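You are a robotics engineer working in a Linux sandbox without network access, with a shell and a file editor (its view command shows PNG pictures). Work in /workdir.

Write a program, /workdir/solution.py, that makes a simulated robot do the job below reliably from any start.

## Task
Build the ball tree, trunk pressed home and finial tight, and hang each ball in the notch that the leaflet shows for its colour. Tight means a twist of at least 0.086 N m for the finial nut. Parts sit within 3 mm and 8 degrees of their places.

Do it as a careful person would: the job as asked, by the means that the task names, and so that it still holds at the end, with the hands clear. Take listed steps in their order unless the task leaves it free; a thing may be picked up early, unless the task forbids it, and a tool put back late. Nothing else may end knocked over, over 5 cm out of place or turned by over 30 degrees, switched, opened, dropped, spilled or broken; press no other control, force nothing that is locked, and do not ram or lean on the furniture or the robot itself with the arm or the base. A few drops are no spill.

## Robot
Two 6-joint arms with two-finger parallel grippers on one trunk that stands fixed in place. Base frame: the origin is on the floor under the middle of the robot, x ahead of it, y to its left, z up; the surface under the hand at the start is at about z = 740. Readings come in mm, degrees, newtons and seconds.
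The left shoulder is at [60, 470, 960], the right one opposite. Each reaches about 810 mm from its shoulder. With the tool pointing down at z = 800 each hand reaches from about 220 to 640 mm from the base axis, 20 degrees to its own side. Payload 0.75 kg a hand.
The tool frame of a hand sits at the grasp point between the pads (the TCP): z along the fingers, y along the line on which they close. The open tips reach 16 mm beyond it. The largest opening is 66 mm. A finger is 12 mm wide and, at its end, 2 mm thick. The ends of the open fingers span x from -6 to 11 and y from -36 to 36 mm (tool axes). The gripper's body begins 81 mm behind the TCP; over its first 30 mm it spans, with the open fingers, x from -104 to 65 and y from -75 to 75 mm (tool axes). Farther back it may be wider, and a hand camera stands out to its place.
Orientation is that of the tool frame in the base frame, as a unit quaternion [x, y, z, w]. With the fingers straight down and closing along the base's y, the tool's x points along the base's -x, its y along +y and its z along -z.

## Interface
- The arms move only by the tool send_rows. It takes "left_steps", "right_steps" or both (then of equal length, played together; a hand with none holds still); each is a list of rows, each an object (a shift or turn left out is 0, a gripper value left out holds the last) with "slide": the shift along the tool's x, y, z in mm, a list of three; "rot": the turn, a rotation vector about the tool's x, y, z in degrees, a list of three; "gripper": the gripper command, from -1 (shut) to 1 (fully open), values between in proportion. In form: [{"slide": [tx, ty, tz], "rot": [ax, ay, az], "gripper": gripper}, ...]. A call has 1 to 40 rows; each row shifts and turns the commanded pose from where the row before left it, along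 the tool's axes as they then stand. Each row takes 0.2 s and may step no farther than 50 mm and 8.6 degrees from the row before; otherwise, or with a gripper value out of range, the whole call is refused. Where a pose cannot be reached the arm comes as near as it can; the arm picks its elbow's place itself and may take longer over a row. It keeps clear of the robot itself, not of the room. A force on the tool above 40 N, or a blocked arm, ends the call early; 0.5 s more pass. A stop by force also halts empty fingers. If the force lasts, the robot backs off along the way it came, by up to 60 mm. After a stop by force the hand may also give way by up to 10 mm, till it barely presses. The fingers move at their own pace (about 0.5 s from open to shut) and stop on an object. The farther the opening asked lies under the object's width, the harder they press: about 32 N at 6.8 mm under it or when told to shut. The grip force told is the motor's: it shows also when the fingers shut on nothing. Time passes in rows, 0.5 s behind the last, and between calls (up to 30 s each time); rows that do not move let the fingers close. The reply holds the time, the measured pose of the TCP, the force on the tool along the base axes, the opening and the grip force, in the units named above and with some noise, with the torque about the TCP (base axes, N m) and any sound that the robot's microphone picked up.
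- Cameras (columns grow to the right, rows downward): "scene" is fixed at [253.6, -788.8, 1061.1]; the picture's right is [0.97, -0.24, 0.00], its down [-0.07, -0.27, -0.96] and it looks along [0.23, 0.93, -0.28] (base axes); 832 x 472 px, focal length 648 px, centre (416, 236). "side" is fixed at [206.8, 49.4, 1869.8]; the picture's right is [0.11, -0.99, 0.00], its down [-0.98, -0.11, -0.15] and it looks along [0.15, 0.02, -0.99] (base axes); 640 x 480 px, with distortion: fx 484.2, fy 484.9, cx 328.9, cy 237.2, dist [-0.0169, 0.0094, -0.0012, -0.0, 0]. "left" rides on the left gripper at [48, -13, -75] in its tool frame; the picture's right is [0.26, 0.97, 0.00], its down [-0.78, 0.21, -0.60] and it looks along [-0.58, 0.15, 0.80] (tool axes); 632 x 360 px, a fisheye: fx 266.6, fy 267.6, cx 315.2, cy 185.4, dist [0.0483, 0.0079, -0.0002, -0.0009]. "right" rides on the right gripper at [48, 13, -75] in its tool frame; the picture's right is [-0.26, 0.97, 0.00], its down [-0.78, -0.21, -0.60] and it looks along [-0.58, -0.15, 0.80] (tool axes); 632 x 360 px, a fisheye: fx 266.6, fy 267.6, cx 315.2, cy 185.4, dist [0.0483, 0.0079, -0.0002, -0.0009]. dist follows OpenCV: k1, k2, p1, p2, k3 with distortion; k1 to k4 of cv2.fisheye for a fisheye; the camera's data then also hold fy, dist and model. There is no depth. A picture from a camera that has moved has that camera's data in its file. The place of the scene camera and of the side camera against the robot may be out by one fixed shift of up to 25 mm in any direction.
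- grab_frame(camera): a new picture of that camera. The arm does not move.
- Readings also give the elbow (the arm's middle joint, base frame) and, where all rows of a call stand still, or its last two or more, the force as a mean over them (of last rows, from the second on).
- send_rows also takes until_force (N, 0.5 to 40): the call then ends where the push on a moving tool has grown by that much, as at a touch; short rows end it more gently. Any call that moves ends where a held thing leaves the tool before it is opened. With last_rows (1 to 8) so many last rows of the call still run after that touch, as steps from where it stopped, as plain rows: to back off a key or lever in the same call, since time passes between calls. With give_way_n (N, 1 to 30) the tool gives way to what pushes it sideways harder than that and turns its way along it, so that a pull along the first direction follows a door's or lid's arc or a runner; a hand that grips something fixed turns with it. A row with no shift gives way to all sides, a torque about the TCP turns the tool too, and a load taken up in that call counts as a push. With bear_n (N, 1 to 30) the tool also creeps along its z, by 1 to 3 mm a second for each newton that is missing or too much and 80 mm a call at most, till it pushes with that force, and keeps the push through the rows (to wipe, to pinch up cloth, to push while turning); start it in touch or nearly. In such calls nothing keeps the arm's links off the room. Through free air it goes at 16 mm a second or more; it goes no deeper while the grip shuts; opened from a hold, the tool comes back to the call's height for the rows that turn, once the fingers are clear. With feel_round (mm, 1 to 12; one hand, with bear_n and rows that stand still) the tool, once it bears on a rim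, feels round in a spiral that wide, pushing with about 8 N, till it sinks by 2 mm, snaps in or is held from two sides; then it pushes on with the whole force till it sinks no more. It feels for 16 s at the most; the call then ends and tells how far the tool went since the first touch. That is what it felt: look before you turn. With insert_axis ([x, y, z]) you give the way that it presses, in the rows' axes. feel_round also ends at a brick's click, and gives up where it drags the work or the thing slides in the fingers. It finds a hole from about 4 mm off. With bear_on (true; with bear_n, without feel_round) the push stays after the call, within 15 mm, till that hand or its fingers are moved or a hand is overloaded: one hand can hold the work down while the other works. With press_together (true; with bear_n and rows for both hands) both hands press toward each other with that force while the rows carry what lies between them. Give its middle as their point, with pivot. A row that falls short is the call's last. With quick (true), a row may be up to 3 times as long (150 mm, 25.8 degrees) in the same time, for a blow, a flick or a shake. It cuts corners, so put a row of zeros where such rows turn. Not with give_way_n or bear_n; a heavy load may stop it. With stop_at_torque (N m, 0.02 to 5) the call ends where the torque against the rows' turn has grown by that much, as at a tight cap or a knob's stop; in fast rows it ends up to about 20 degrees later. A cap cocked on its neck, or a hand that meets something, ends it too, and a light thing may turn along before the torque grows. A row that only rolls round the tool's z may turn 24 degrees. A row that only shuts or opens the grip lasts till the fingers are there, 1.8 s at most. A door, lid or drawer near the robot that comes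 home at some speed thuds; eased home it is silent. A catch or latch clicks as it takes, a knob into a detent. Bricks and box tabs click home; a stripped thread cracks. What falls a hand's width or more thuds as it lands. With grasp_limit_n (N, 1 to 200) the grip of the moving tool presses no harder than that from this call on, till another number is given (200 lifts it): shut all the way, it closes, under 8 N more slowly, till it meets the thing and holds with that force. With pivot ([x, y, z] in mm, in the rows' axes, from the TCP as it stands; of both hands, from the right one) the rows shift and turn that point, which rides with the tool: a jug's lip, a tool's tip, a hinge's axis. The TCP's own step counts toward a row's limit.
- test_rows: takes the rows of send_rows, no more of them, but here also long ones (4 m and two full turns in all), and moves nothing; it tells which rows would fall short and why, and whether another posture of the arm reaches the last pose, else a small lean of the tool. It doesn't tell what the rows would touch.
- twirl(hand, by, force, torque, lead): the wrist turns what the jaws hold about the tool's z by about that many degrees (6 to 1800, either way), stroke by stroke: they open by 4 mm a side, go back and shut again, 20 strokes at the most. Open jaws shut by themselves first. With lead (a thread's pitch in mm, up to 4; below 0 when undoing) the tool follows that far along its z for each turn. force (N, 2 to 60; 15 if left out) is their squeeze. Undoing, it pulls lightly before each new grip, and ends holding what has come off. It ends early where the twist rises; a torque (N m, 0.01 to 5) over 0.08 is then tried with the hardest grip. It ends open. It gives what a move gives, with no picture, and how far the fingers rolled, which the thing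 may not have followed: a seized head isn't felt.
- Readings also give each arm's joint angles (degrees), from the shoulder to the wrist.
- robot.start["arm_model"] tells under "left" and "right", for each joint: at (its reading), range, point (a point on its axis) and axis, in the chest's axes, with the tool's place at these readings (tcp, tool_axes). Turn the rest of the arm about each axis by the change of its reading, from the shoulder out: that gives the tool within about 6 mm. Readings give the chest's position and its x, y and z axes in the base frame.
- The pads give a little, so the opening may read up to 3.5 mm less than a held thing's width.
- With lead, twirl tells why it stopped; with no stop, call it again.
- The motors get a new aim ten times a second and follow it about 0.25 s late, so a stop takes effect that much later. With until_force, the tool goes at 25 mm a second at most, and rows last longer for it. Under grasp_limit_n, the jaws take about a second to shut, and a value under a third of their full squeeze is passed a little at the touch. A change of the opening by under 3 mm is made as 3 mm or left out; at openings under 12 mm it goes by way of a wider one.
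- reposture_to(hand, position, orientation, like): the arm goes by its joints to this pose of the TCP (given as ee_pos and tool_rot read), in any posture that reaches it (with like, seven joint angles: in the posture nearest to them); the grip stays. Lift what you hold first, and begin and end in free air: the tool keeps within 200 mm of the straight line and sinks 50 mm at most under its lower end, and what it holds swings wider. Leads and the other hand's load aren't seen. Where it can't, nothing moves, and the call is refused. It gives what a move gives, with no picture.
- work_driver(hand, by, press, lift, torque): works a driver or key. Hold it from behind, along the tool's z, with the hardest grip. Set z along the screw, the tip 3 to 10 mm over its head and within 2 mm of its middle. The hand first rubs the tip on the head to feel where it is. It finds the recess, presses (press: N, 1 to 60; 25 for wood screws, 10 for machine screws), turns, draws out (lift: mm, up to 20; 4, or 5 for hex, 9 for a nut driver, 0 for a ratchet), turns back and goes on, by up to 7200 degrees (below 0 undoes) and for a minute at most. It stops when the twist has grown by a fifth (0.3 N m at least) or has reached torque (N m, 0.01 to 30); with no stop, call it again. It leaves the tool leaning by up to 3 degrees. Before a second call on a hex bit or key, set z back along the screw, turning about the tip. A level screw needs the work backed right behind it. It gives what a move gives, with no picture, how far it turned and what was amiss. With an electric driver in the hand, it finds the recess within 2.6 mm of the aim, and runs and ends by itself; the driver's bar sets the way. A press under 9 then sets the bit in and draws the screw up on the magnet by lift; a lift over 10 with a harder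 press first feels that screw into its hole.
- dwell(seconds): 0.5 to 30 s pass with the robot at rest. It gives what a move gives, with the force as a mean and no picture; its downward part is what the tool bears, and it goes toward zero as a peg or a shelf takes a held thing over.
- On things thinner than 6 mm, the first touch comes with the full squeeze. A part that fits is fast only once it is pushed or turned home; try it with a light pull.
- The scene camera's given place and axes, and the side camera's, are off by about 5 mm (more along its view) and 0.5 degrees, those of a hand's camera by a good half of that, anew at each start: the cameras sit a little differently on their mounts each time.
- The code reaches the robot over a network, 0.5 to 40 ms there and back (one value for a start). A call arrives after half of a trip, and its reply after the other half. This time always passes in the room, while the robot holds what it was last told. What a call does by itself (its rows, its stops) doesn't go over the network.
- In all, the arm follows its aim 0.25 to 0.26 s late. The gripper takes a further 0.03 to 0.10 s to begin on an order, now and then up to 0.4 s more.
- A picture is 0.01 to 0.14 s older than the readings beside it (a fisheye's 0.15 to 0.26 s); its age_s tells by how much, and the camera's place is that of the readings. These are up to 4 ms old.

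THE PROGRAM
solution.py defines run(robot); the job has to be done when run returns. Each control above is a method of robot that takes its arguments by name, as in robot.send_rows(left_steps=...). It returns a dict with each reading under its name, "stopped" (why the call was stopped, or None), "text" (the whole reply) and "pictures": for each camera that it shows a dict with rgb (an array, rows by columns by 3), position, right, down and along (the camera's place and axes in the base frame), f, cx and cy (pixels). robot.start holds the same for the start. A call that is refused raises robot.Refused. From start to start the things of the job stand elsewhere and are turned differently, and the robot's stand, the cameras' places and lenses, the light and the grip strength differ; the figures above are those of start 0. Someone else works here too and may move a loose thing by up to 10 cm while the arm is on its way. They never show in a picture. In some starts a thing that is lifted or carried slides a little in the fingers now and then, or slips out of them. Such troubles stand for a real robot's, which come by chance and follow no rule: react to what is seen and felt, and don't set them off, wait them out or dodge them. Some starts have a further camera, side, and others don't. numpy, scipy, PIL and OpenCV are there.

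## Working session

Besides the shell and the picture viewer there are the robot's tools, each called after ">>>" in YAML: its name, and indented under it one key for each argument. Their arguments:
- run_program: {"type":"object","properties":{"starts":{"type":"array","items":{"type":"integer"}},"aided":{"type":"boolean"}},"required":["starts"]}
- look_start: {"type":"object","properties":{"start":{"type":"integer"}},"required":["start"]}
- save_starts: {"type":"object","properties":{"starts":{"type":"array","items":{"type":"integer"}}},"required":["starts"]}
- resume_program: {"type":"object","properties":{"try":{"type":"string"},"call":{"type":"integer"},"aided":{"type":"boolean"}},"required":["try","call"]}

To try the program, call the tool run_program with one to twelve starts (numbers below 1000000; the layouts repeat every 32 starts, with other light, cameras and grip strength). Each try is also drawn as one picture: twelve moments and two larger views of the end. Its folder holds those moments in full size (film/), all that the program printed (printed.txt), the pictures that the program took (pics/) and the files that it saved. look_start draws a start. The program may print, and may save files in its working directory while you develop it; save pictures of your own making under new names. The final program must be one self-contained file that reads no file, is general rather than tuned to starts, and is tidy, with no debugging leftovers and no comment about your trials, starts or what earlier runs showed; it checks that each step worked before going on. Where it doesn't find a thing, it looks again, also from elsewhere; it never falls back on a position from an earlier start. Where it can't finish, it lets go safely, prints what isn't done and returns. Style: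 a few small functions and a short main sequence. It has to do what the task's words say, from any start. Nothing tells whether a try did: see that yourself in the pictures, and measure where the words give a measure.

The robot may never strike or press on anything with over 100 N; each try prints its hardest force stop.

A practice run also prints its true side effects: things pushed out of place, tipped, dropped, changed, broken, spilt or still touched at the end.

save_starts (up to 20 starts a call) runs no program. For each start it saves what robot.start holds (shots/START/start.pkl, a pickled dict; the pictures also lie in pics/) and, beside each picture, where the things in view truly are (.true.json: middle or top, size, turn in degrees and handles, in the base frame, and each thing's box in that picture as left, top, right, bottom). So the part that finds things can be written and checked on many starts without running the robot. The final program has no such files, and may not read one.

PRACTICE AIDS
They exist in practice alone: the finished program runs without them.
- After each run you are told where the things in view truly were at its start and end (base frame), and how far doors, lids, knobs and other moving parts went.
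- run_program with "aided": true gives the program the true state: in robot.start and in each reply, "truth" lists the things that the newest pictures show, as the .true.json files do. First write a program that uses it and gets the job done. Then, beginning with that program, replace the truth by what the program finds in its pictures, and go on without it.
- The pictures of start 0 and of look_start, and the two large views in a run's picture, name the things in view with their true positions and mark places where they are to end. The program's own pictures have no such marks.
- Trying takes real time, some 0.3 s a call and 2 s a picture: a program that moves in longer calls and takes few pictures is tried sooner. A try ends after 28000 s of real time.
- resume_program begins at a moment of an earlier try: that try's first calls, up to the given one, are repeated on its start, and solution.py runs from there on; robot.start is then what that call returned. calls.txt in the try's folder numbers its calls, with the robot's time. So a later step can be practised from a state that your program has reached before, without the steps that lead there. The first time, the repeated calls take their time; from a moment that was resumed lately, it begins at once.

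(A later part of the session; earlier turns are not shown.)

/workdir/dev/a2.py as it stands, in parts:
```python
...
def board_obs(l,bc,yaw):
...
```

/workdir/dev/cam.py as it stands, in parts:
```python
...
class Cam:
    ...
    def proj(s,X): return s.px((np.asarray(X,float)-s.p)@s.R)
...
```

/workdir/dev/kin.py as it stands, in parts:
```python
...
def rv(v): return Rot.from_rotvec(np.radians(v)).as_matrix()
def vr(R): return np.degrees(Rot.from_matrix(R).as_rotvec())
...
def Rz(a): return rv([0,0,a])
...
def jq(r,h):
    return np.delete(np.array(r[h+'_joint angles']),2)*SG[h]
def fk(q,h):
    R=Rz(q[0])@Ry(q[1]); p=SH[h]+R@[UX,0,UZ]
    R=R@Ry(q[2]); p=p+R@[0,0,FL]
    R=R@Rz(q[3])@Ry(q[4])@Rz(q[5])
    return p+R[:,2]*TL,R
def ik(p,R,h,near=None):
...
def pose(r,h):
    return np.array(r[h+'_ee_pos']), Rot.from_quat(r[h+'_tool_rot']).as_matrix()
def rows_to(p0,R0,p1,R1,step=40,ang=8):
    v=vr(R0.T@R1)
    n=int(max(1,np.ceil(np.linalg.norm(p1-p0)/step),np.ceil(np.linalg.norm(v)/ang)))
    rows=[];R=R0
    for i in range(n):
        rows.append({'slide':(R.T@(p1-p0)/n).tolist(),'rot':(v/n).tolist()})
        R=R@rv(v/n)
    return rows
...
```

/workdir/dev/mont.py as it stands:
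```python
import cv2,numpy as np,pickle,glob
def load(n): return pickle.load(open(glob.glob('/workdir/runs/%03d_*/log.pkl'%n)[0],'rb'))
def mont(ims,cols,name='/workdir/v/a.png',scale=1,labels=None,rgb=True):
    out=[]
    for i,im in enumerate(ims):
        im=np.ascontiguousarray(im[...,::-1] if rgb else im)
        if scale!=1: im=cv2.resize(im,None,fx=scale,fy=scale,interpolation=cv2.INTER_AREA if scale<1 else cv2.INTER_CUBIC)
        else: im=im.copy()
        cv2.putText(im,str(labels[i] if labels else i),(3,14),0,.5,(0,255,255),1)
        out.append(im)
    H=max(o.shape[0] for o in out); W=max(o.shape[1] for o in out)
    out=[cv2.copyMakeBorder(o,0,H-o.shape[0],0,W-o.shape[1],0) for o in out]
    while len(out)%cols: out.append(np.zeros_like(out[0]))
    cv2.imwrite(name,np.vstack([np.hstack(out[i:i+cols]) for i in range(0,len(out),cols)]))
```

```bash
cd /workdir/dev; cat > a3.py <<'E'
from a2 import *
np.set_printoptions(suppress=True,precision=2,linewidth=200)
L=[l for l in load(6) if l.get('tag')=='board']; del L[3]
bc=np.array([463,-112,760.]); O=[board_obs(l,bc,-92) for l in L]
h='right'
for l,(c,o,Rb) in zip(L,O):
    p0,R0=pose(l,h); l['cp']=R0.T@(c.p-p0); l['cR']=R0.T@c.R
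cp=np.median([l['cp'] for l in L],0); cR=Rot.from_matrix([l['cR'] for l in L]).mean().as_matrix()
print(cp,cR.T.round(4).tolist())
print(np.array([l['cp']-cp for l in L]).T)
for l,(c,o,Rb) in zip(L,O):
    R=c.R@cR.T; l['q']=ik(c.p-R@cp,R,h,jq(l,h))
prev=None
for l in L:
    q=l['q']; l['dir']=np.clip((q-prev)/2,-1,1) if prev is not None else np.zeros(6); prev=q
def grav(q):
    R1=Rz(q[0]); R2=R1@Ry(q[1]); e=R2@[UX,0,UZ]; R3=R2@Ry(q[2]); w=e+R3@[0,0,FL]; R4=R3@Rz(q[3]); R5=R4@Ry(q[4]); R6=R5@Rz(q[5])
    ms=[(0.8,e/2,1),(0.7,(e+w)/2,2),(.9,w+R6@[-10,0,80],5)]
    ax=[(np.zeros(3),R1[:,2]),(np.zeros(3),R1[:,1]),(e,R1[:,1]),(w,R3[:,2]),(w,R4[:,1]),(w,R5[:,2])]
    return np.array([sum(np.cross(c-o,[0,0,-9.81*m])@a for m,c,k in ms if k>=j)/1000 for j,(o,a) in enumerate(ax)])
for l in L: l['g']=grav(l['q'])
for mode in range(6):
    def res2(x):
        out=[]
        for l,(c,o,Rb) in zip(L,O):
            P=np.c_[o[:,0]*(66+x[15]),o[:,1]*(35+x[16]),0*o[:,0]]@(Rb@Rz(x[17])).T+bc+x[12:15]
            dq=x[:6].copy()
            if mode in(1,4,5): dq+=x[18:24]*l['g']
            if mode in(2,4,5): dq+=x[24:30]*l['dir']
            if mode in(3,5): dq+=x[30:36]*np.sin(np.radians(l['q']))+x[36:42]*np.cos(np.radians(l['q']))
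            p,R=fk(l['q']+dq,h); p,R=p+R@(cp+x[6:9]),R@rv(x[9:12])@cR
            out.append((c.px((P-p)@R)-o[:,2:]).ravel())
        res2.o=out
        return np.concatenate(out+[x[:6]/10,x[6:9]/10,x[9:12],x[12:15],x[15:17]/10,x[17:18],x[18:]/3])
    t=least_squares(res2,np.zeros(42)); print(mode,np.sqrt(np.mean(t.fun**2)),*np.split(t.x,[6,9,12,15,18,24,30,36])); print('   ',np.array([np.sqrt(np.mean(o**2)) for o in res2.o]).round(1))
E
python3 a3.py
```

```text
[ 48.65  12.47 -74.24] [[-0.2551, 0.9669, -0.0004], [-0.7754, -0.2048, -0.5973], [-0.5776, -0.1521, 0.802]]
[[-0.24 -0.15 -0.47 -0.9   0.01  0.2  -0.12 -1.01  0.72  0.11  0.14  0.37  0.13 -0.01 -0.1  -0.11  0.54  0.01  0.17 -0.1  -0.04  0.36]
 [-0.14 -0.04 -0.32 -0.13 -0.35  0.26  0.65  0.79  0.43 -0.   -0.19  0.14 -0.12  0.02 -0.46 -0.14  0.65  0.73  0.53  0.   -0.08  0.39]
 [ 0.27  0.11 -0.01  0.21  0.37 -0.14  0.01  0.04 -0.26 -0.13 -0.36 -0.28 -0.05  0.32 -0.38  0.42 -0.12 -0.08 -0.2   0.17  0.17  0.48]]
0 0.8377700290701885 [-0.01  0.28 -0.26  1.44 -1.35  3.37] [ 0.06  0.59 -2.61] [-0.21  0.12  0.03] [ 3.64  3.16 -0.93] [2.58 1.32 0.55] [0. 0. 0. 0. 0. 0.] [0. 0. 0. 0. 0. 0.] [0. 0. 0. 0. 0. 0.] [0. 0. 0. 0. 0. 0.]
    [0.8 1.8 0.5 0.7 0.2 0.3 0.6 1.1 0.6 0.2 1.2 0.7 2.  0.3 0.4 0.5 0.9 0.3 0.7 0.5 0.9 0.6]
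1 0.7892021243295936 [ 0.01  0.22 -0.96  1.43 -1.32  3.14] [ 2.21  0.81 -8.19] [-0.22  0.    0.03] [2.75 2.33 0.23] [3.6  1.86 0.78] [-0.    0.02  0.22 -0.12  0.13  0.02] [0. 0. 0. 0. 0. 0.] [0. 0. 0. 0. 0. 0.] [0. 0. 0. 0. 0. 0.]
    [0.6 1.6 0.3 0.7 0.3 0.3 0.6 1.1 0.7 0.4 1.3 0.9 1.7 0.5 0.5 0.4 0.8 0.6 0.5 0.6 0.7 0.8]
2 0.7820649264820134 [ 0.02  0.2  -0.14  1.4  -1.36  3.73] [-0.83  1.17 -1.46] [-0.08  0.12  0.03] [ 3.24  2.85 -0.58] [2.15 1.08 0.22] [ 0.  0. -0. -0. -0. -0.] [ 0.03  0.02 -0.05 -0.06 -0.04  0.02] [0. 0. 0. 0. 0. 0.] [0. 0. 0. 0. 0. 0.]
    [0.7 1.5 0.3 0.7 0.2 0.6 0.4 1.1 0.5 0.3 1.2 1.2 1.9 0.4 0.4 0.4 0.7 0.4 0.8 0.4 0.3 0.2]
3 0.6490743374981232 [-0.89 -3.62  1.91  2.16 -2.63  3.25] [ 0.84  0.34 -4.27] [-0.26  0.08  0.03] [1.06 0.85 0.57] [2.67 1.34 0.7 ] [-0. -0.  0.  0.  0. -0.] [-0. -0. -0.  0.  0.  0.] [ 0.71  0.68 -1.45 -0.09  0.48  0.07] [ 0.63  3.48  1.21 -0.82  1.37 -0.04]
    [0.6 1.4 0.4 0.8 0.6 0.2 0.5 0.9 0.7 0.3 0.8 0.5 1.  0.4 0.5 0.5 0.5 0.9 0.3 0.6 0.6 0.8]
4 0.7456652741552171 [ 0.05  0.06 -0.84  1.37 -1.25  3.66] [ 1.39  1.66 -6.79] [-0.07  0.    0.03] [2.47 2.15 0.2 ] [3.25 1.67 0.31] [0.   0.04 0.19 0.09 0.35 0.05] [ 0.03  0.01 -0.04 -0.12 -0.04  0.03] [0. 0. 0. 0. 0. 0.] [0. 0. 0. 0. 0. 0.]
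    [0.7 1.4 0.2 0.6 0.3 0.4 0.4 1.1 0.6 0.3 1.4 1.2 1.6 0.5 0.5 0.4 0.6 0.6 0.7 0.4 0.3 0.3]
5 0.5251391802490382 [-0.89 -2.62  4.57  2.4  -3.33  3.54] [-0.05  1.18  0.45] [-0.12  0.02  0.03] [0.81 0.67 0.22] [3.29 1.65 0.4 ] [ 0.    0.04 -1.08  2.47  2.33 -0.  ] [ 0.01  0.06 -0.02 -0.12 -0.03 -0.02] [ 1.48  0.51 -0.05  1.3   2.32  0.16] [-0.1   1.15  0.29 -1.01  0.21  0.04]
    [0.4 1.2 0.4 0.6 0.4 0.3 0.6 0.8 0.6 0.5 0.5 0.8 0.5 0.5 0.3 0.4 0.4 0.7 0.4 0.2 0.2 0.4]
```

```bash
cd /workdir/dev; cat > fit.py <<'E'
import numpy as np,cv2
from kin import *; from cam import *
def unit(v):
    v=np.asarray(v,float); return v/(np.linalg.norm(v,axis=-1,keepdims=True)+1e-12)
YUV=np.array([[1/3,1/3,1/3],[1,0,-1],[-.5,1,-.5]],np.float32)
class View(Cam):
    def __init__(s,pic):
        Cam.__init__(s,pic)
        s.yuv=cv2.GaussianBlur(s.rgb.astype(np.float32),(0,0),.6)@YUV.T
        b=cv2.GaussianBlur(s.rgb.astype(np.float32),(0,0),1.2)
        dark=((b.max(2)<75)&(np.ptp(b,axis=2)<18)).astype(np.uint8)
        n,lab,st,_=cv2.connectedComponentsWithStats(dark)
        s.hid=cv2.dilate((dark*(st[lab,4]>1500)).astype(np.uint8),np.ones((5,5),np.uint8)).astype(np.float32)
    def at(s,img,uv,out=0):
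        sh=uv.shape[:-1]; uv=uv.reshape(-1,2).astype(np.float32); n=len(uv); k=-n%256
        uv=np.concatenate([uv,np.zeros((k,2),np.float32)]).reshape(-1,256,2)
        return cv2.remap(img,uv,None,cv2.INTER_LINEAR,borderMode=cv2.BORDER_CONSTANT,borderValue=out).reshape(n+k,-1)[:n].reshape(sh+img.shape[2:])
# contour rows: point(3), tangent(3), outward(3), kind
WOOD,HOLE,ANY=0,1,2
def rows(P,T,N,kind):
    return np.c_[P,np.broadcast_to(T,P.shape),np.broadcast_to(N,P.shape),np.full(len(P),kind)]
def line(a,b,out,kind,step=3):
    a,b=np.array(a,float),np.array(b,float); n=max(2,int(np.linalg.norm(b-a)/step))
    return rows(a+(b-a)*((np.arange(n)+1)/(n+1))[:,None],unit(b-a),np.array(out,float),kind)
def circle(c,r,kind,sign=1,n=24):
    t=np.arange(n)*2*np.pi/n; N=np.c_[np.cos(t),np.sin(t),0*t]
    return rows(N*r+c,np.cross([0,0,1],N),sign*N,kind)
def square(z,half,kind,sign=1,step=2):
    e=line([half,-half,z],[half,half,z],[sign,0,0],kind,step)
    return np.concatenate([moved(e,Rz(a)) for a in (0,90,180,270)])
def moved(C,R,p=0):
    return np.c_[C[:,:3]@R.T+p,C[:,3:6]@R.T,C[:,6:9]@R.T,C[:,9]]
def box(lo,hi,eye,kind=WOOD,step=4):
    b=np.array([lo,hi],float); seen=np.array([eye<b[0],eye>b[1]]); out=[]
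    for k in range(3):
        i,j=(k+1)%3,(k+2)%3
        for u in (0,1):
            for v in (0,1):
                if seen[u,i]!=seen[v,j]:
                    a=b[0].copy(); a[i]=b[u,i]; a[j]=b[v,j]; c=a.copy(); c[k]=b[1,k]
                    o=np.zeros(3); o[i]=2*u-1; o[j]=2*v-1
                    out.append(line(a,c,o,kind,step))
    return np.concatenate(out)
def lathe(prof,eye,kind=WOOD,n=48,step=3):
    """silhouette of a convex solid of revolution, profile (r,z) from the bottom up"""
    prof=np.array([(0,prof[0][1]),*prof,(0,prof[-1][1])],float); d=np.diff(prof,axis=0); nr=unit(np.c_[d[:,1],-d[:,0]])
    t=np.arange(n)*2*np.pi/n; E=np.c_[np.cos(t),np.sin(t),0*t]; Z=np.array([0,0,1.]); out=[]
    seen=nr[:,:1]*(E@eye-prof[:-1,:1])+nr[:,1:]*(eye[2]-prof[:-1,1:])>0
    for i in range(1,len(prof)-1):
        m=seen[i-1]!=seen[i]; a=nr[i-1]+nr[i]
        out.append(rows(E[m]*prof[i,0]+Z*prof[i,1],np.cross(Z,E[m]),E[m]*a[0]+Z*a[1],kind))
    rho=np.hypot(*eye[:2]); az=np.arctan2(eye[1],eye[0])
    for i in range(1,len(d)-1):
        c=(prof[i,0]-nr[i,1]*(eye[2]-prof[i,1])/(nr[i,0]+1e-9))/rho
        if abs(c)<1:
            for s in (-1,1):
                a=az+s*np.arccos(c); e=np.array([np.cos(a),np.sin(a),0])
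                out.append(line(e*prof[i,0]+Z*prof[i,1],e*prof[i+1,0]+Z*prof[i+1,1],e*nr[i,0]+Z*nr[i,1],kind,step))
    return np.concatenate(out)
def edges(v,C,reach):
    """C in world. returns normals, found pixel, weight, visible"""
    P=C[:,:3]; u=v.proj(P); m=np.cross(C[:,3:6],P-v.p); m=unit(m*np.sign((m*C[:,6:9]).sum(1))[:,None])
    t=unit(v.proj(P+.2*C[:,3:6])-u); n=np.c_[t[:,1],-t[:,0]]; n*=np.sign(((v.proj(P+.2*m)-u)*n).sum(1))[:,None]
    s=np.arange(-reach-1.5,reach+1.6,.5); uv=u[:,None]+n[:,None]*s[:,None]
    pr=sum(v.at(v.yuv,uv+t[:,None]*k) for k in (-1,0,1))/3
    g=(pr[:,:-4]-pr[:,4:])/(pr[:,:-4,:1]+pr[:,4:,:1]+30)*2; s=s[2:-2]
    mag=np.sqrt(g[...,0]**2+g[...,1]**2+2*g[...,2]**2); k=C[:,9:10]
    sc=np.where(k==WOOD,np.maximum(g[...,1],0)+.15*mag,np.where(k==HOLE,np.maximum(g[...,0],0),mag))
    hid=v.at(v.hid,uv[:,2:-2],1)>.1
    peak=np.zeros(sc.shape,bool); peak[:,1:-1]=(sc[:,1:-1]>=sc[:,:-2])&(sc[:,1:-1]>sc[:,2:])
    val=np.where(peak&~hid,np.minimum(sc,.35)+.1*sc,0)*(1-.5*(s/(reach+.5))**2)
    i=np.clip(val.argmax(1),1,len(s)-2); r=np.arange(len(i))
    a,b,c=sc[r,i-1],sc[r,i],sc[r,i+1]
    off=s[i]+.5*np.clip(.5*(a-c)/(a-2*b+c-1e-9),-.5,.5)
    vis=~hid[:,len(s)//2]
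    return n,u+n*off[:,None],np.clip((b-.04)/.16,0,1)*(val[r,i]>0)*vis,vis
def fit(v,model,p,R,sig,reaches=(8,5,3,2,2),draw=None):
    """sig: prior (6) world translation mm, rotation deg"""
    x=np.zeros(6); W=np.diag(1/np.array(sig,float)**2)
    for reach in reaches:
        p1,R1=p+x[:3],rv(x[3:])@R
        C=moved(model(R1.T@(v.p-p1)),R1); n,u,w,vis=edges(v,np.c_[C[:,:3]+p1,C[:,3:]],reach)
        P=C[:,:3]; u0=v.proj(P+p1); G=np.stack([((v.proj(P+p1+.1*e)-u0)*n).sum(1)/.1 for e in np.eye(3)],1)
        J=np.c_[G,np.cross(P,G)*np.pi/180]; e=((u-u0)*n).sum(1); dx=np.zeros(6)
        for sc in (reach/2,reach/3,reach/4,reach/4):
            r=e-J@dx; ww=w/(1+(r/sc)**2)**2/max(.5,sc)**2
            H=J.T@(J*ww[:,None]); dx=np.linalg.solve(H+W,J.T@(ww*e)-W@x)
        x+=dx
    r=e-J@dx; good=(abs(r)<1)*w
    return dict(p=p+x[:3],R=rv(x[3:])@R,score=good.sum()/max(vis.sum(),1),seen=vis.mean(),H=H,u=u,n=n,w=ww,r=r,P=(P@R1),C=C)
def overlay(v,items,scale=3,crop=None):
    im=cv2.resize(v.rgb,None,fx=scale,fy=scale,interpolation=cv2.INTER_CUBIC); U=[]
    for model,p,R in items:
        C=model(R.T@(v.p-p)); uv=v.proj(C[:,:3]@R.T+p); U.append(uv)
        for u in uv: cv2.circle(im,tuple(np.round(((u+.5)*scale-.5)*8).astype(int).clip(-99999,99999).tolist()),6,(255,0,255),-1,cv2.LINE_AA,3)
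    if crop:
        U=np.concatenate(U); lo=np.maximum(U.min(0)-crop,0); hi=U.max(0)+crop; a=(lo*scale).astype(int); b=(hi*scale).astype(int); im=im[a[1]:b[1],a[0]:b[0]]
    return im
def board(eye,a=66,b=35,r=11):
    return np.concatenate([box([-135,-66,-20],[135,66,0],eye,step=6)]+[circle([x*a,y*b,0],r,HOLE,-1,16) for x in(-1.5,-.5,.5,1.5) for y in(-1,1)])
def base(eye,h=7.5,pad=3,ch=2):
    return np.concatenate([lathe([(70,-28+pad),(70,-ch),(70-ch,0)],eye,n=96),square(0,h,HOLE,-1)])
E
cat > a4.py <<'E'
from mont import *; from fit import *
from scipy.optimize import least_squares
np.set_printoptions(suppress=True,precision=2,linewidth=200)
L=[l for l in load(6) if l.get('tag')=='board']; h='right'
cp=np.array([48.65,12.47,-74.24]); cR=Rot.from_matrix(np.array([[-0.2551, 0.9669, -0.0004], [-0.7754, -0.2048, -0.5973], [-0.5776, -0.1521, 0.802]]).T).as_matrix()
ims=[];F=[]
for l in L:
    v=View(l['pic']); R=v.R@cR.T; q=ik(v.p-R@cp,R,h,jq(l,h)); p,R=fk(q+[0,0,0,1.44,-1.35,3.7],h); v.p=p+R@cp; v.R=R@cR
    f=fit(v,board,np.array([463,-112,760.]),Rz(-2),[5,5,5,2,2,2]); 
    print(q.round(0),f['p']-[463,-112,760],vr(f['R']@Rz(2)),round(f['score'],2),round(np.sqrt(np.average(f['r']**2,weights=f['w'])),2), np.array([np.average(f['r'][m],weights=f['w'][m]) for m in (f['C'][:,9]==0,f['C'][:,9]==1)]))
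    ims.append(overlay(v,[(board,f['p'],f['R'])],2,10))
mont(ims[:1]+ims[10:11],2)
E
python3 a4.py
```

```text
[44. 27. 80. -0. 73. -1.] [3.95 1.94 0.73] [ 0.22 -0.18  0.4 ] 0.68 0.22 [-0. -0.]
[47. 31. 73. -0. 75. 32.] [2.61 2.7  2.49] [ 0.03 -0.54 -0.05] 0.74 0.21 [-0.02 -0.01]
[48. 41. 56. -0. 83. 73.] [2.21 2.44 1.5 ] [-0.33 -0.    0.19] 0.63 0.2 [-0.    0.03]
[ 47.  59.  22.  -0.  99. 111.] [-2.48 -0.75 -4.15] [-1.2   0.77  0.28] 0.66 0.2 [-0.01  0.04]
[ 47.  59.  23.  -0.  99. 111.] [3.62 1.66 0.53] [ 1.78  1.39 -0.95] 0.53 0.24 [0.   0.01]
[47. 33. 72. -0. 75. 32.] [0.6  1.56 1.62] [-0.23 -0.27  0.4 ] 0.71 0.22 [-0.02 -0.01]
[ 40.  28.  80.  -0.  73. -34.] [4.   2.03 1.06] [ 0.05 -0.07  0.34] 0.67 0.19 [-0.01 -0.01]
[ 35.  34.  69.  -0.  77. -89.] [4.6  3.73 0.53] [ 0.4  -0.09  0.48] 0.72 0.19 [-0.01 -0.  ]
[  35.   49.   42.    0.   89. -139.] [4.62 4.9  1.52] [0.39 0.02 0.46] 0.69 0.2 [0.01 0.01]
[ 40.  28.  80.  -0.  72. -35.] [3.52 1.2  0.79] [-0.12 -0.01 -0.05] 0.68 0.19 [-0.02 -0.02]
[ 43.  12. 114.   1.  34.  -3.] [ 3.25  0.69 -0.05] [ 0.31 -0.2   0.05] 0.69 0.22 [-0.01  0.05]
[ 43.  10. 139.  -8. -10.   6.] [ 3.8  -0.23 -0.4 ] [ 0.11 -0.18 -0.13] 0.77 0.2 [-0.01  0.06]
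[ 44.  11. 115.   1.  34.  -2.] [ 3.04  0.1  -0.43] [-0.02 -0.05  0.17] 0.7 0.21 [0.   0.08]
[ 44.  52.  35.  -0. 108.  -1.] [ 2.29 -0.04  0.23] [-1.36  0.41  0.4 ] 0.69 0.21 [ 0.01 -0.  ]
[ 63.  25.  98. -30.  50.  80.] [2.66 1.74 0.61] [-0.26 -0.09  0.13] 0.71 0.2 [0.02 0.14]
[ 64.  43.  64. -26.  76. 101.] [1.61 2.62 0.98] [-0.22 -0.06 -0.04] 0.64 0.24 [0.01 0.08]
[ 63.  25.  98. -30.  50.  81.] [1.71 1.87 0.2 ] [-0.22  0.09  0.36] 0.72 0.21 [0.02 0.16]
[ 22.  20. 105.  31.  49. -88.] [ 2.78  2.58 -0.23] [-0.09  0.05  0.15] 0.74 0.19 [-0.    0.08]
[  20.   46.   58.   24.   85. -114.] [4.87 3.53 0.  ] [-0.2   0.14  0.41] 0.71 0.2 [-0.01  0.03]
[ 22.  21. 104.  31.  50. -88.] [ 3.24  2.08 -0.38] [-0.1  -0.02 -0.02] 0.74 0.19 [0.   0.09]
[45. 18. 83. -0. 79.  0.] [ 3.64 -0.02  1.46] [ 0.27 -0.02  0.16] 0.7 0.2 [0.01 0.05]
[43. 33. 78. -0. 69. -2.] [3.28 2.18 1.12] [-0.35 -0.21  0.24] 0.66 0.21 [-0.02 -0.03]
[44. 29. 80. -0. 72. -1.] [1.52 0.85 1.1 ] [-0.36 -0.16  0.2 ] 0.64 0.22 [-0.03 -0.02]
```

View /workdir/v/a.png

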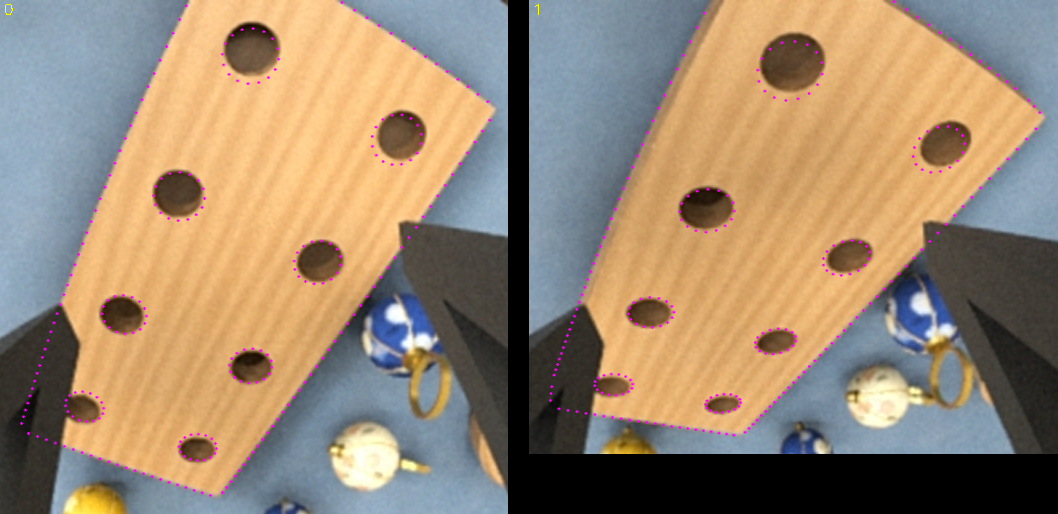

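```bash
cd /workdir/dev; cat > shape.py <<'E'
from mont import *; from fit import *
np.set_printoptions(suppress=True,precision=2,linewidth=200)
CP={'right':np.array([48.65,12.47,-74.24]),'left':np.array([48.65,-12.47,-74.24])}
_r=np.array([[-0.2551, 0.9669, -0.0004], [-0.7754, -0.2048, -0.5973], [-0.5776, -0.1521, 0.802]])
CR={'right':Rot.from_matrix(_r.T).as_matrix(),'left':Rot.from_matrix((np.diag([-1,1,1])@_r@np.diag([1,-1,1])).T).as_matrix()}
def view(l,dq=np.zeros(6)):
    h=l['cam']; v=View(l['pic']); R=v.R@CR[h].T; v.q=ik(v.p-R@CP[h],R,h,jq(l,h)); p,R=fk(v.q+dq,h); v.p=p+R@CP[h]; v.R=R@CR[h]; v.tp,v.tR=p,R
    return v
def shapefit(obs,model,par,free,sig=[5,5,5,2,2,2],its=3,rng=1.,reaches=(3,2,2)):
    """obs: list of [view,p,R]; coordinate search of the shape"""
    def cost(par):
        t=0
        for o in obs:
            f=fit(o[0],lambda e:model(e,**par),o[1],o[2],sig,reaches); o.append(f)
            t+=np.sum(np.minimum(f['w'],1)*np.exp(-f['r']**2/.5))/len(f['r'])
        return t/len(obs)
    for it in range(its):
        for k in free:
            vals=par[k]+np.array([-1,-.5,0,.5,1])*rng/2**it; c=[cost(dict(par,**{k:v})) for v in vals]; par[k]=float(vals[np.argmax(c)])
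        c=cost(par)
        for o in obs: o[1],o[2]=o[-1]['p'],o[-1]['R']; del o[3:]
    print(par,round(c,3)); return par
E
cat > a5.py <<'E'
from shape import *
L=[l for l in load(6) if l.get('tag')=='board']
obs=[[view(l,[0,0,0,1.44,-1.35,3.7]),np.array([466,-110,760.]),Rz(-2)] for l in L]
par=shapefit(obs[::4],board,dict(a=68,b=36,r=11),'abr')
for o in obs:
    f=fit(o[0],lambda e:board(e,**par),o[1],o[2],[5,5,5,2,2,2]); print(o[0].q.round(0),f['p']-[463,-112,760],vr(f['R']@Rz(2)),round(f['score'],2))
E
python3 a5.py
```

```text
{'a': 67.75, 'b': 35.875, 'r': 10.125} 0.779
[44. 27. 80. -0. 73. -1.] [3.95 1.99 0.8 ] [ 0.02 -0.08  0.42] 0.99
[47. 31. 73. -0. 75. 32.] [3.9  2.63 2.02] [ 0.02 -0.22 -0.07] 1.0
[48. 41. 56. -0. 83. 73.] [2.17 2.55 1.48] [-0.44  0.01  0.19] 1.0
[ 47.  59.  22.  -0.  99. 111.] [-2.24 -0.63 -4.08] [-1.26  0.94  0.22] 0.93
[ 47.  59.  23.  -0.  99. 111.] [2.48 4.09 1.07] [-0.42  0.15  0.28] 0.94
[47. 33. 72. -0. 75. 32.] [1.86 1.5  1.24] [-0.25  0.05  0.37] 1.0
[ 40.  28.  80.  -0.  73. -34.] [3.95 1.98 0.99] [ 0.06 -0.13  0.34] 0.95
[ 35.  34.  69.  -0.  77. -89.] [4.56 3.73 0.56] [ 0.34 -0.12  0.47] 0.98
[  35.   49.   42.    0.   89. -139.] [4.63 4.96 1.55] [ 0.25 -0.06  0.42] 1.0
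[ 40.  28.  80.  -0.  72. -35.] [3.46 1.16 0.76] [-0.12 -0.06 -0.05] 0.97
[ 43.  12. 114.   1.  34.  -3.] [ 3.08  0.81 -0.03] [ 0.1  -0.11  0.13] 0.95
[ 43.  10. 139.  -8. -10.   6.] [ 3.71 -0.27 -0.34] [ 0.04 -0.15 -0.12] 0.97
[ 44.  11. 115.   1.  34.  -2.] [ 2.86  0.23 -0.38] [-0.24  0.05  0.28] 0.95
[ 44.  52.  35.  -0. 108.  -1.] [ 2.28 -0.25  0.03] [-0.8   0.47  0.37] 1.0
[ 63.  25.  98. -30.  50.  80.] [1.74 1.68 0.75] [-0.06 -0.11  0.13] 0.93
[ 64.  43.  64. -26.  76. 101.] [1.52 2.53 0.83] [-0.33 -0.11 -0.04] 0.93
[ 63.  25.  98. -30.  50.  81.] [0.74 1.85 0.31] [-0.11  0.06  0.36] 0.92
[ 22.  20. 105.  31.  49. -88.] [ 2.89  2.47 -0.23] [-0.12  0.08  0.17] 0.99
[  20.   46.   58.   24.   85. -114.] [ 4.88  3.52 -0.03] [-0.2   0.12  0.38] 0.98
[ 22.  21. 104.  31.  50. -88.] [ 3.32  1.99 -0.38] [-0.13  0.   -0.02] 0.99
[45. 18. 83. -0. 79.  0.] [3.63 0.07 1.48] [0.04 0.05 0.2 ] 0.98
[43. 33. 78. -0. 69. -2.] [4.12 2.15 0.67] [-0.03 -0.04  0.34] 0.98
[44. 29. 80. -0. 72. -1.] [2.56 0.85 0.52] [-0.1   0.04  0.26] 1.0
```

```bash
cd /workdir/dev; cat > hand.py <<'E'
from fit import *
import pickle,time
CP={'right':np.array([48.65,12.47,-74.24]),'left':np.array([48.65,-12.47,-74.24])}
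_r=np.array([[-0.2551, 0.9669, -0.0004], [-0.7754, -0.2048, -0.5973], [-0.5776, -0.1521, 0.802]])
CR={'right':Rot.from_matrix(_r.T).as_matrix(),'left':Rot.from_matrix((np.diag([-1,1,1])@_r@np.diag([1,-1,1])).T).as_matrix()}
class Logged:
    def __init__(s,robot):
        s._r=robot; s.start=robot.start; s.Refused=robot.Refused; s._f=open('log.pk','wb'); s.n=0; s._w('start',{},robot.start)
    def _w(s,name,k,r):
        r=dict(r); r['pictures']={c:dict(p,rgb=cv2.imencode('.png',p['rgb'])[1]) for c,p in r['pictures'].items()}
        pickle.dump((name,k,r),s._f); s._f.flush()
    def note(s,**k): pickle.dump(('note',k,{}),s._f)
    def __getattr__(s,name):
        def call(**k):
            r=getattr(s._r,name)(**k); s.n+=1; s._w(name,k,r); return r
        return call
def loadlog(path):
    import glob
    if isinstance(path,int): path=glob.glob('/workdir/runs/%03d_*/log.pk'%path)[0]
    out=[]
    with open(path,'rb') as f:
        while True:
            try: n,k,r=pickle.load(f)
            except EOFError: return out
            for p in r.get('pictures',{}).values(): p['rgb']=cv2.imdecode(p['rgb'],1)
            out.append((n,k,r))
class Hand:
    def __init__(s,robot,h):
        s.robot,s.h=robot,h; s.dq=np.zeros(6); s.mount=np.zeros(6)
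        s.band=np.array([.4,.7,.4,.25,.2,.35]); s.lag=np.zeros(6)
        s.read(robot.start); s.cmd=pose(s.r,h)
    def read(s,r):
        s.r=r; q=ik(*pose(r,s.h),s.h,jq(r,s.h)); s.q=q if q is not None else jq(r,s.h); s.p,s.R=fk(s.q+s.dq,s.h); s.width=r[s.h+'_grip_width']; s.F=np.array(r[s.h+'_contact_force'])
    def send(s,poses,grip=None,**k):
        rows=[]; a=s.cmd
        for b in poses: rows+=rows_to(*a,*b,48,8.3); a=b
        if grip is not None: rows[0]['gripper']=grip
        for i in range(0,len(rows),40):
            r=s.robot.send_rows(**{s.h+'_steps':rows[i:i+40]},**k); s.read(r); s.cmd=a
            if r['stopped']:
                print('stopped',r['stopped']); s.cmd=pose(r,s.h); return False
        return True
    def track(s,Q,grip=None,relax=True,**k):
        """Q: joint readings to pass through"""
        q=s.q; way=np.zeros(6); out=[]
        for t in Q:
            d=t-q; way=np.where(abs(d)>.03,np.sign(d),way); q=t
            out.append(fk(t+s.lag+way*s.band,s.h))
        q0=s.q; out.append(out[-1])
        if relax: out+=[out[-1],fk(q+s.lag,s.h)]
        ok=s.send(out,grip,**k); s.err=s.q-q
        if ok: s.lag-=np.clip(s.err,-2,2)*np.where(abs(s.q-q0)>.1,.8,.5)
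        return ok
    def joints(s,p,R):
        q=ik(np.array(p,float),R,s.h,None)
        return None if q is None else q-s.dq
    def line(s,p,R,step=30,**k):
        p=np.array(p,float); v=vr(R@s.R.T); n=int(max(1,np.linalg.norm(p-s.p)/step,np.linalg.norm(v)/7))+1
        Q=[s.joints(s.p+(p-s.p)*t,rv(v*t)@s.R) for t in np.arange(1,n+1)/n]
        return s.track(Q,**k)
    def swing(s,p,R,**k):
        q=s.joints(p,R)
        if q is None: print('unreach',p); return False
        n=int(max(abs(q-s.q)/[4,4,4,7,7,7]))+1
        return s.track([s.q+(q-s.q)*t for t in np.arange(1,n+1)/n],**k)
    def look(s,cam=None):
        pic=s.robot.grab_frame(camera=cam or s.h)['pictures'][cam or s.h]
        return handview(pic,s.h,s.dq,s.mount,s.q) if cam is None else View(pic)
def place_cam(v,dq,mount):
    v.tp,v.tR=fk(v.q+dq,v.h); v.p=v.tp+v.tR@(CP[v.h]+mount[:3]); v.R=v.tR@rv(mount[3:])@CR[v.h]
def handview(pic,h,dq=np.zeros(6),mount=np.zeros(6),near=None):
    v=View(pic); R=v.R@CR[h].T; v.h=h; v.q=ik(v.p-R@CP[h],R,h,near); place_cam(v,dq,mount); return v
E
sed -i 's/def board(eye,a=66,b=35,r=11)/def board(eye,a=68,b=36,r=10)/' fit.py
cat > ../solution.py <<'E'
import sys; sys.path.insert(0,'/workdir/dev')
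from hand import *
np.set_printoptions(suppress=True,precision=2,linewidth=200)
def run(robot):
    robot=Logged(robot); T={}
    for t in robot.start['truth']: T.setdefault(t['name'],[]).append(np.array(t['centre']))
    H={h:Hand(robot,h) for h in SH}
    H['right'].swing([300,-450,1050],ori(0))
    for h,name in (('left','tree base'),('right','ball board')):
        b=T[name][0]; x=H[h]; az=np.degrees(np.arctan2(*(b-SH[h])[1::-1]))
        for yaw,tilt,roll,d in [(0,0,0,280),(0,15,70,280),(0,25,140,260),(0,10,70,260),(0,0,0,220),(0,15,-70,280),(0,25,-140,260),(0,10,-70,260),(-50,25,0,260),(0,25,0,280),(50,25,0,260),(0,-10,0,280),(0,0,0,280)]:
            R=ori(az+yaw,tilt,roll); p=aim(h,b,R,d); q=x.joints(p,R)
            if q is None or q[2]<25: continue
            x.swing(p,R); e=[x.err]; 
            x.track([q]); e.append(x.err)
            print(h,e[0],e[1],np.linalg.norm(x.p-p).round(1))
            robot.note(tag=name); x.look()
        print(x.lag)
        if h=='left':
            p,R=x.p,x.R; rng=np.random.default_rng(0)
            for i in range(10):
                p=p+rng.normal(0,1.5,3); x.track([x.joints(p,R)]); print('small',x.p-p,x.err); robot.note(tag=name); x.look()
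            x.swing([300,300,1060],ori(-40))
E
```

```text
(no output)
```

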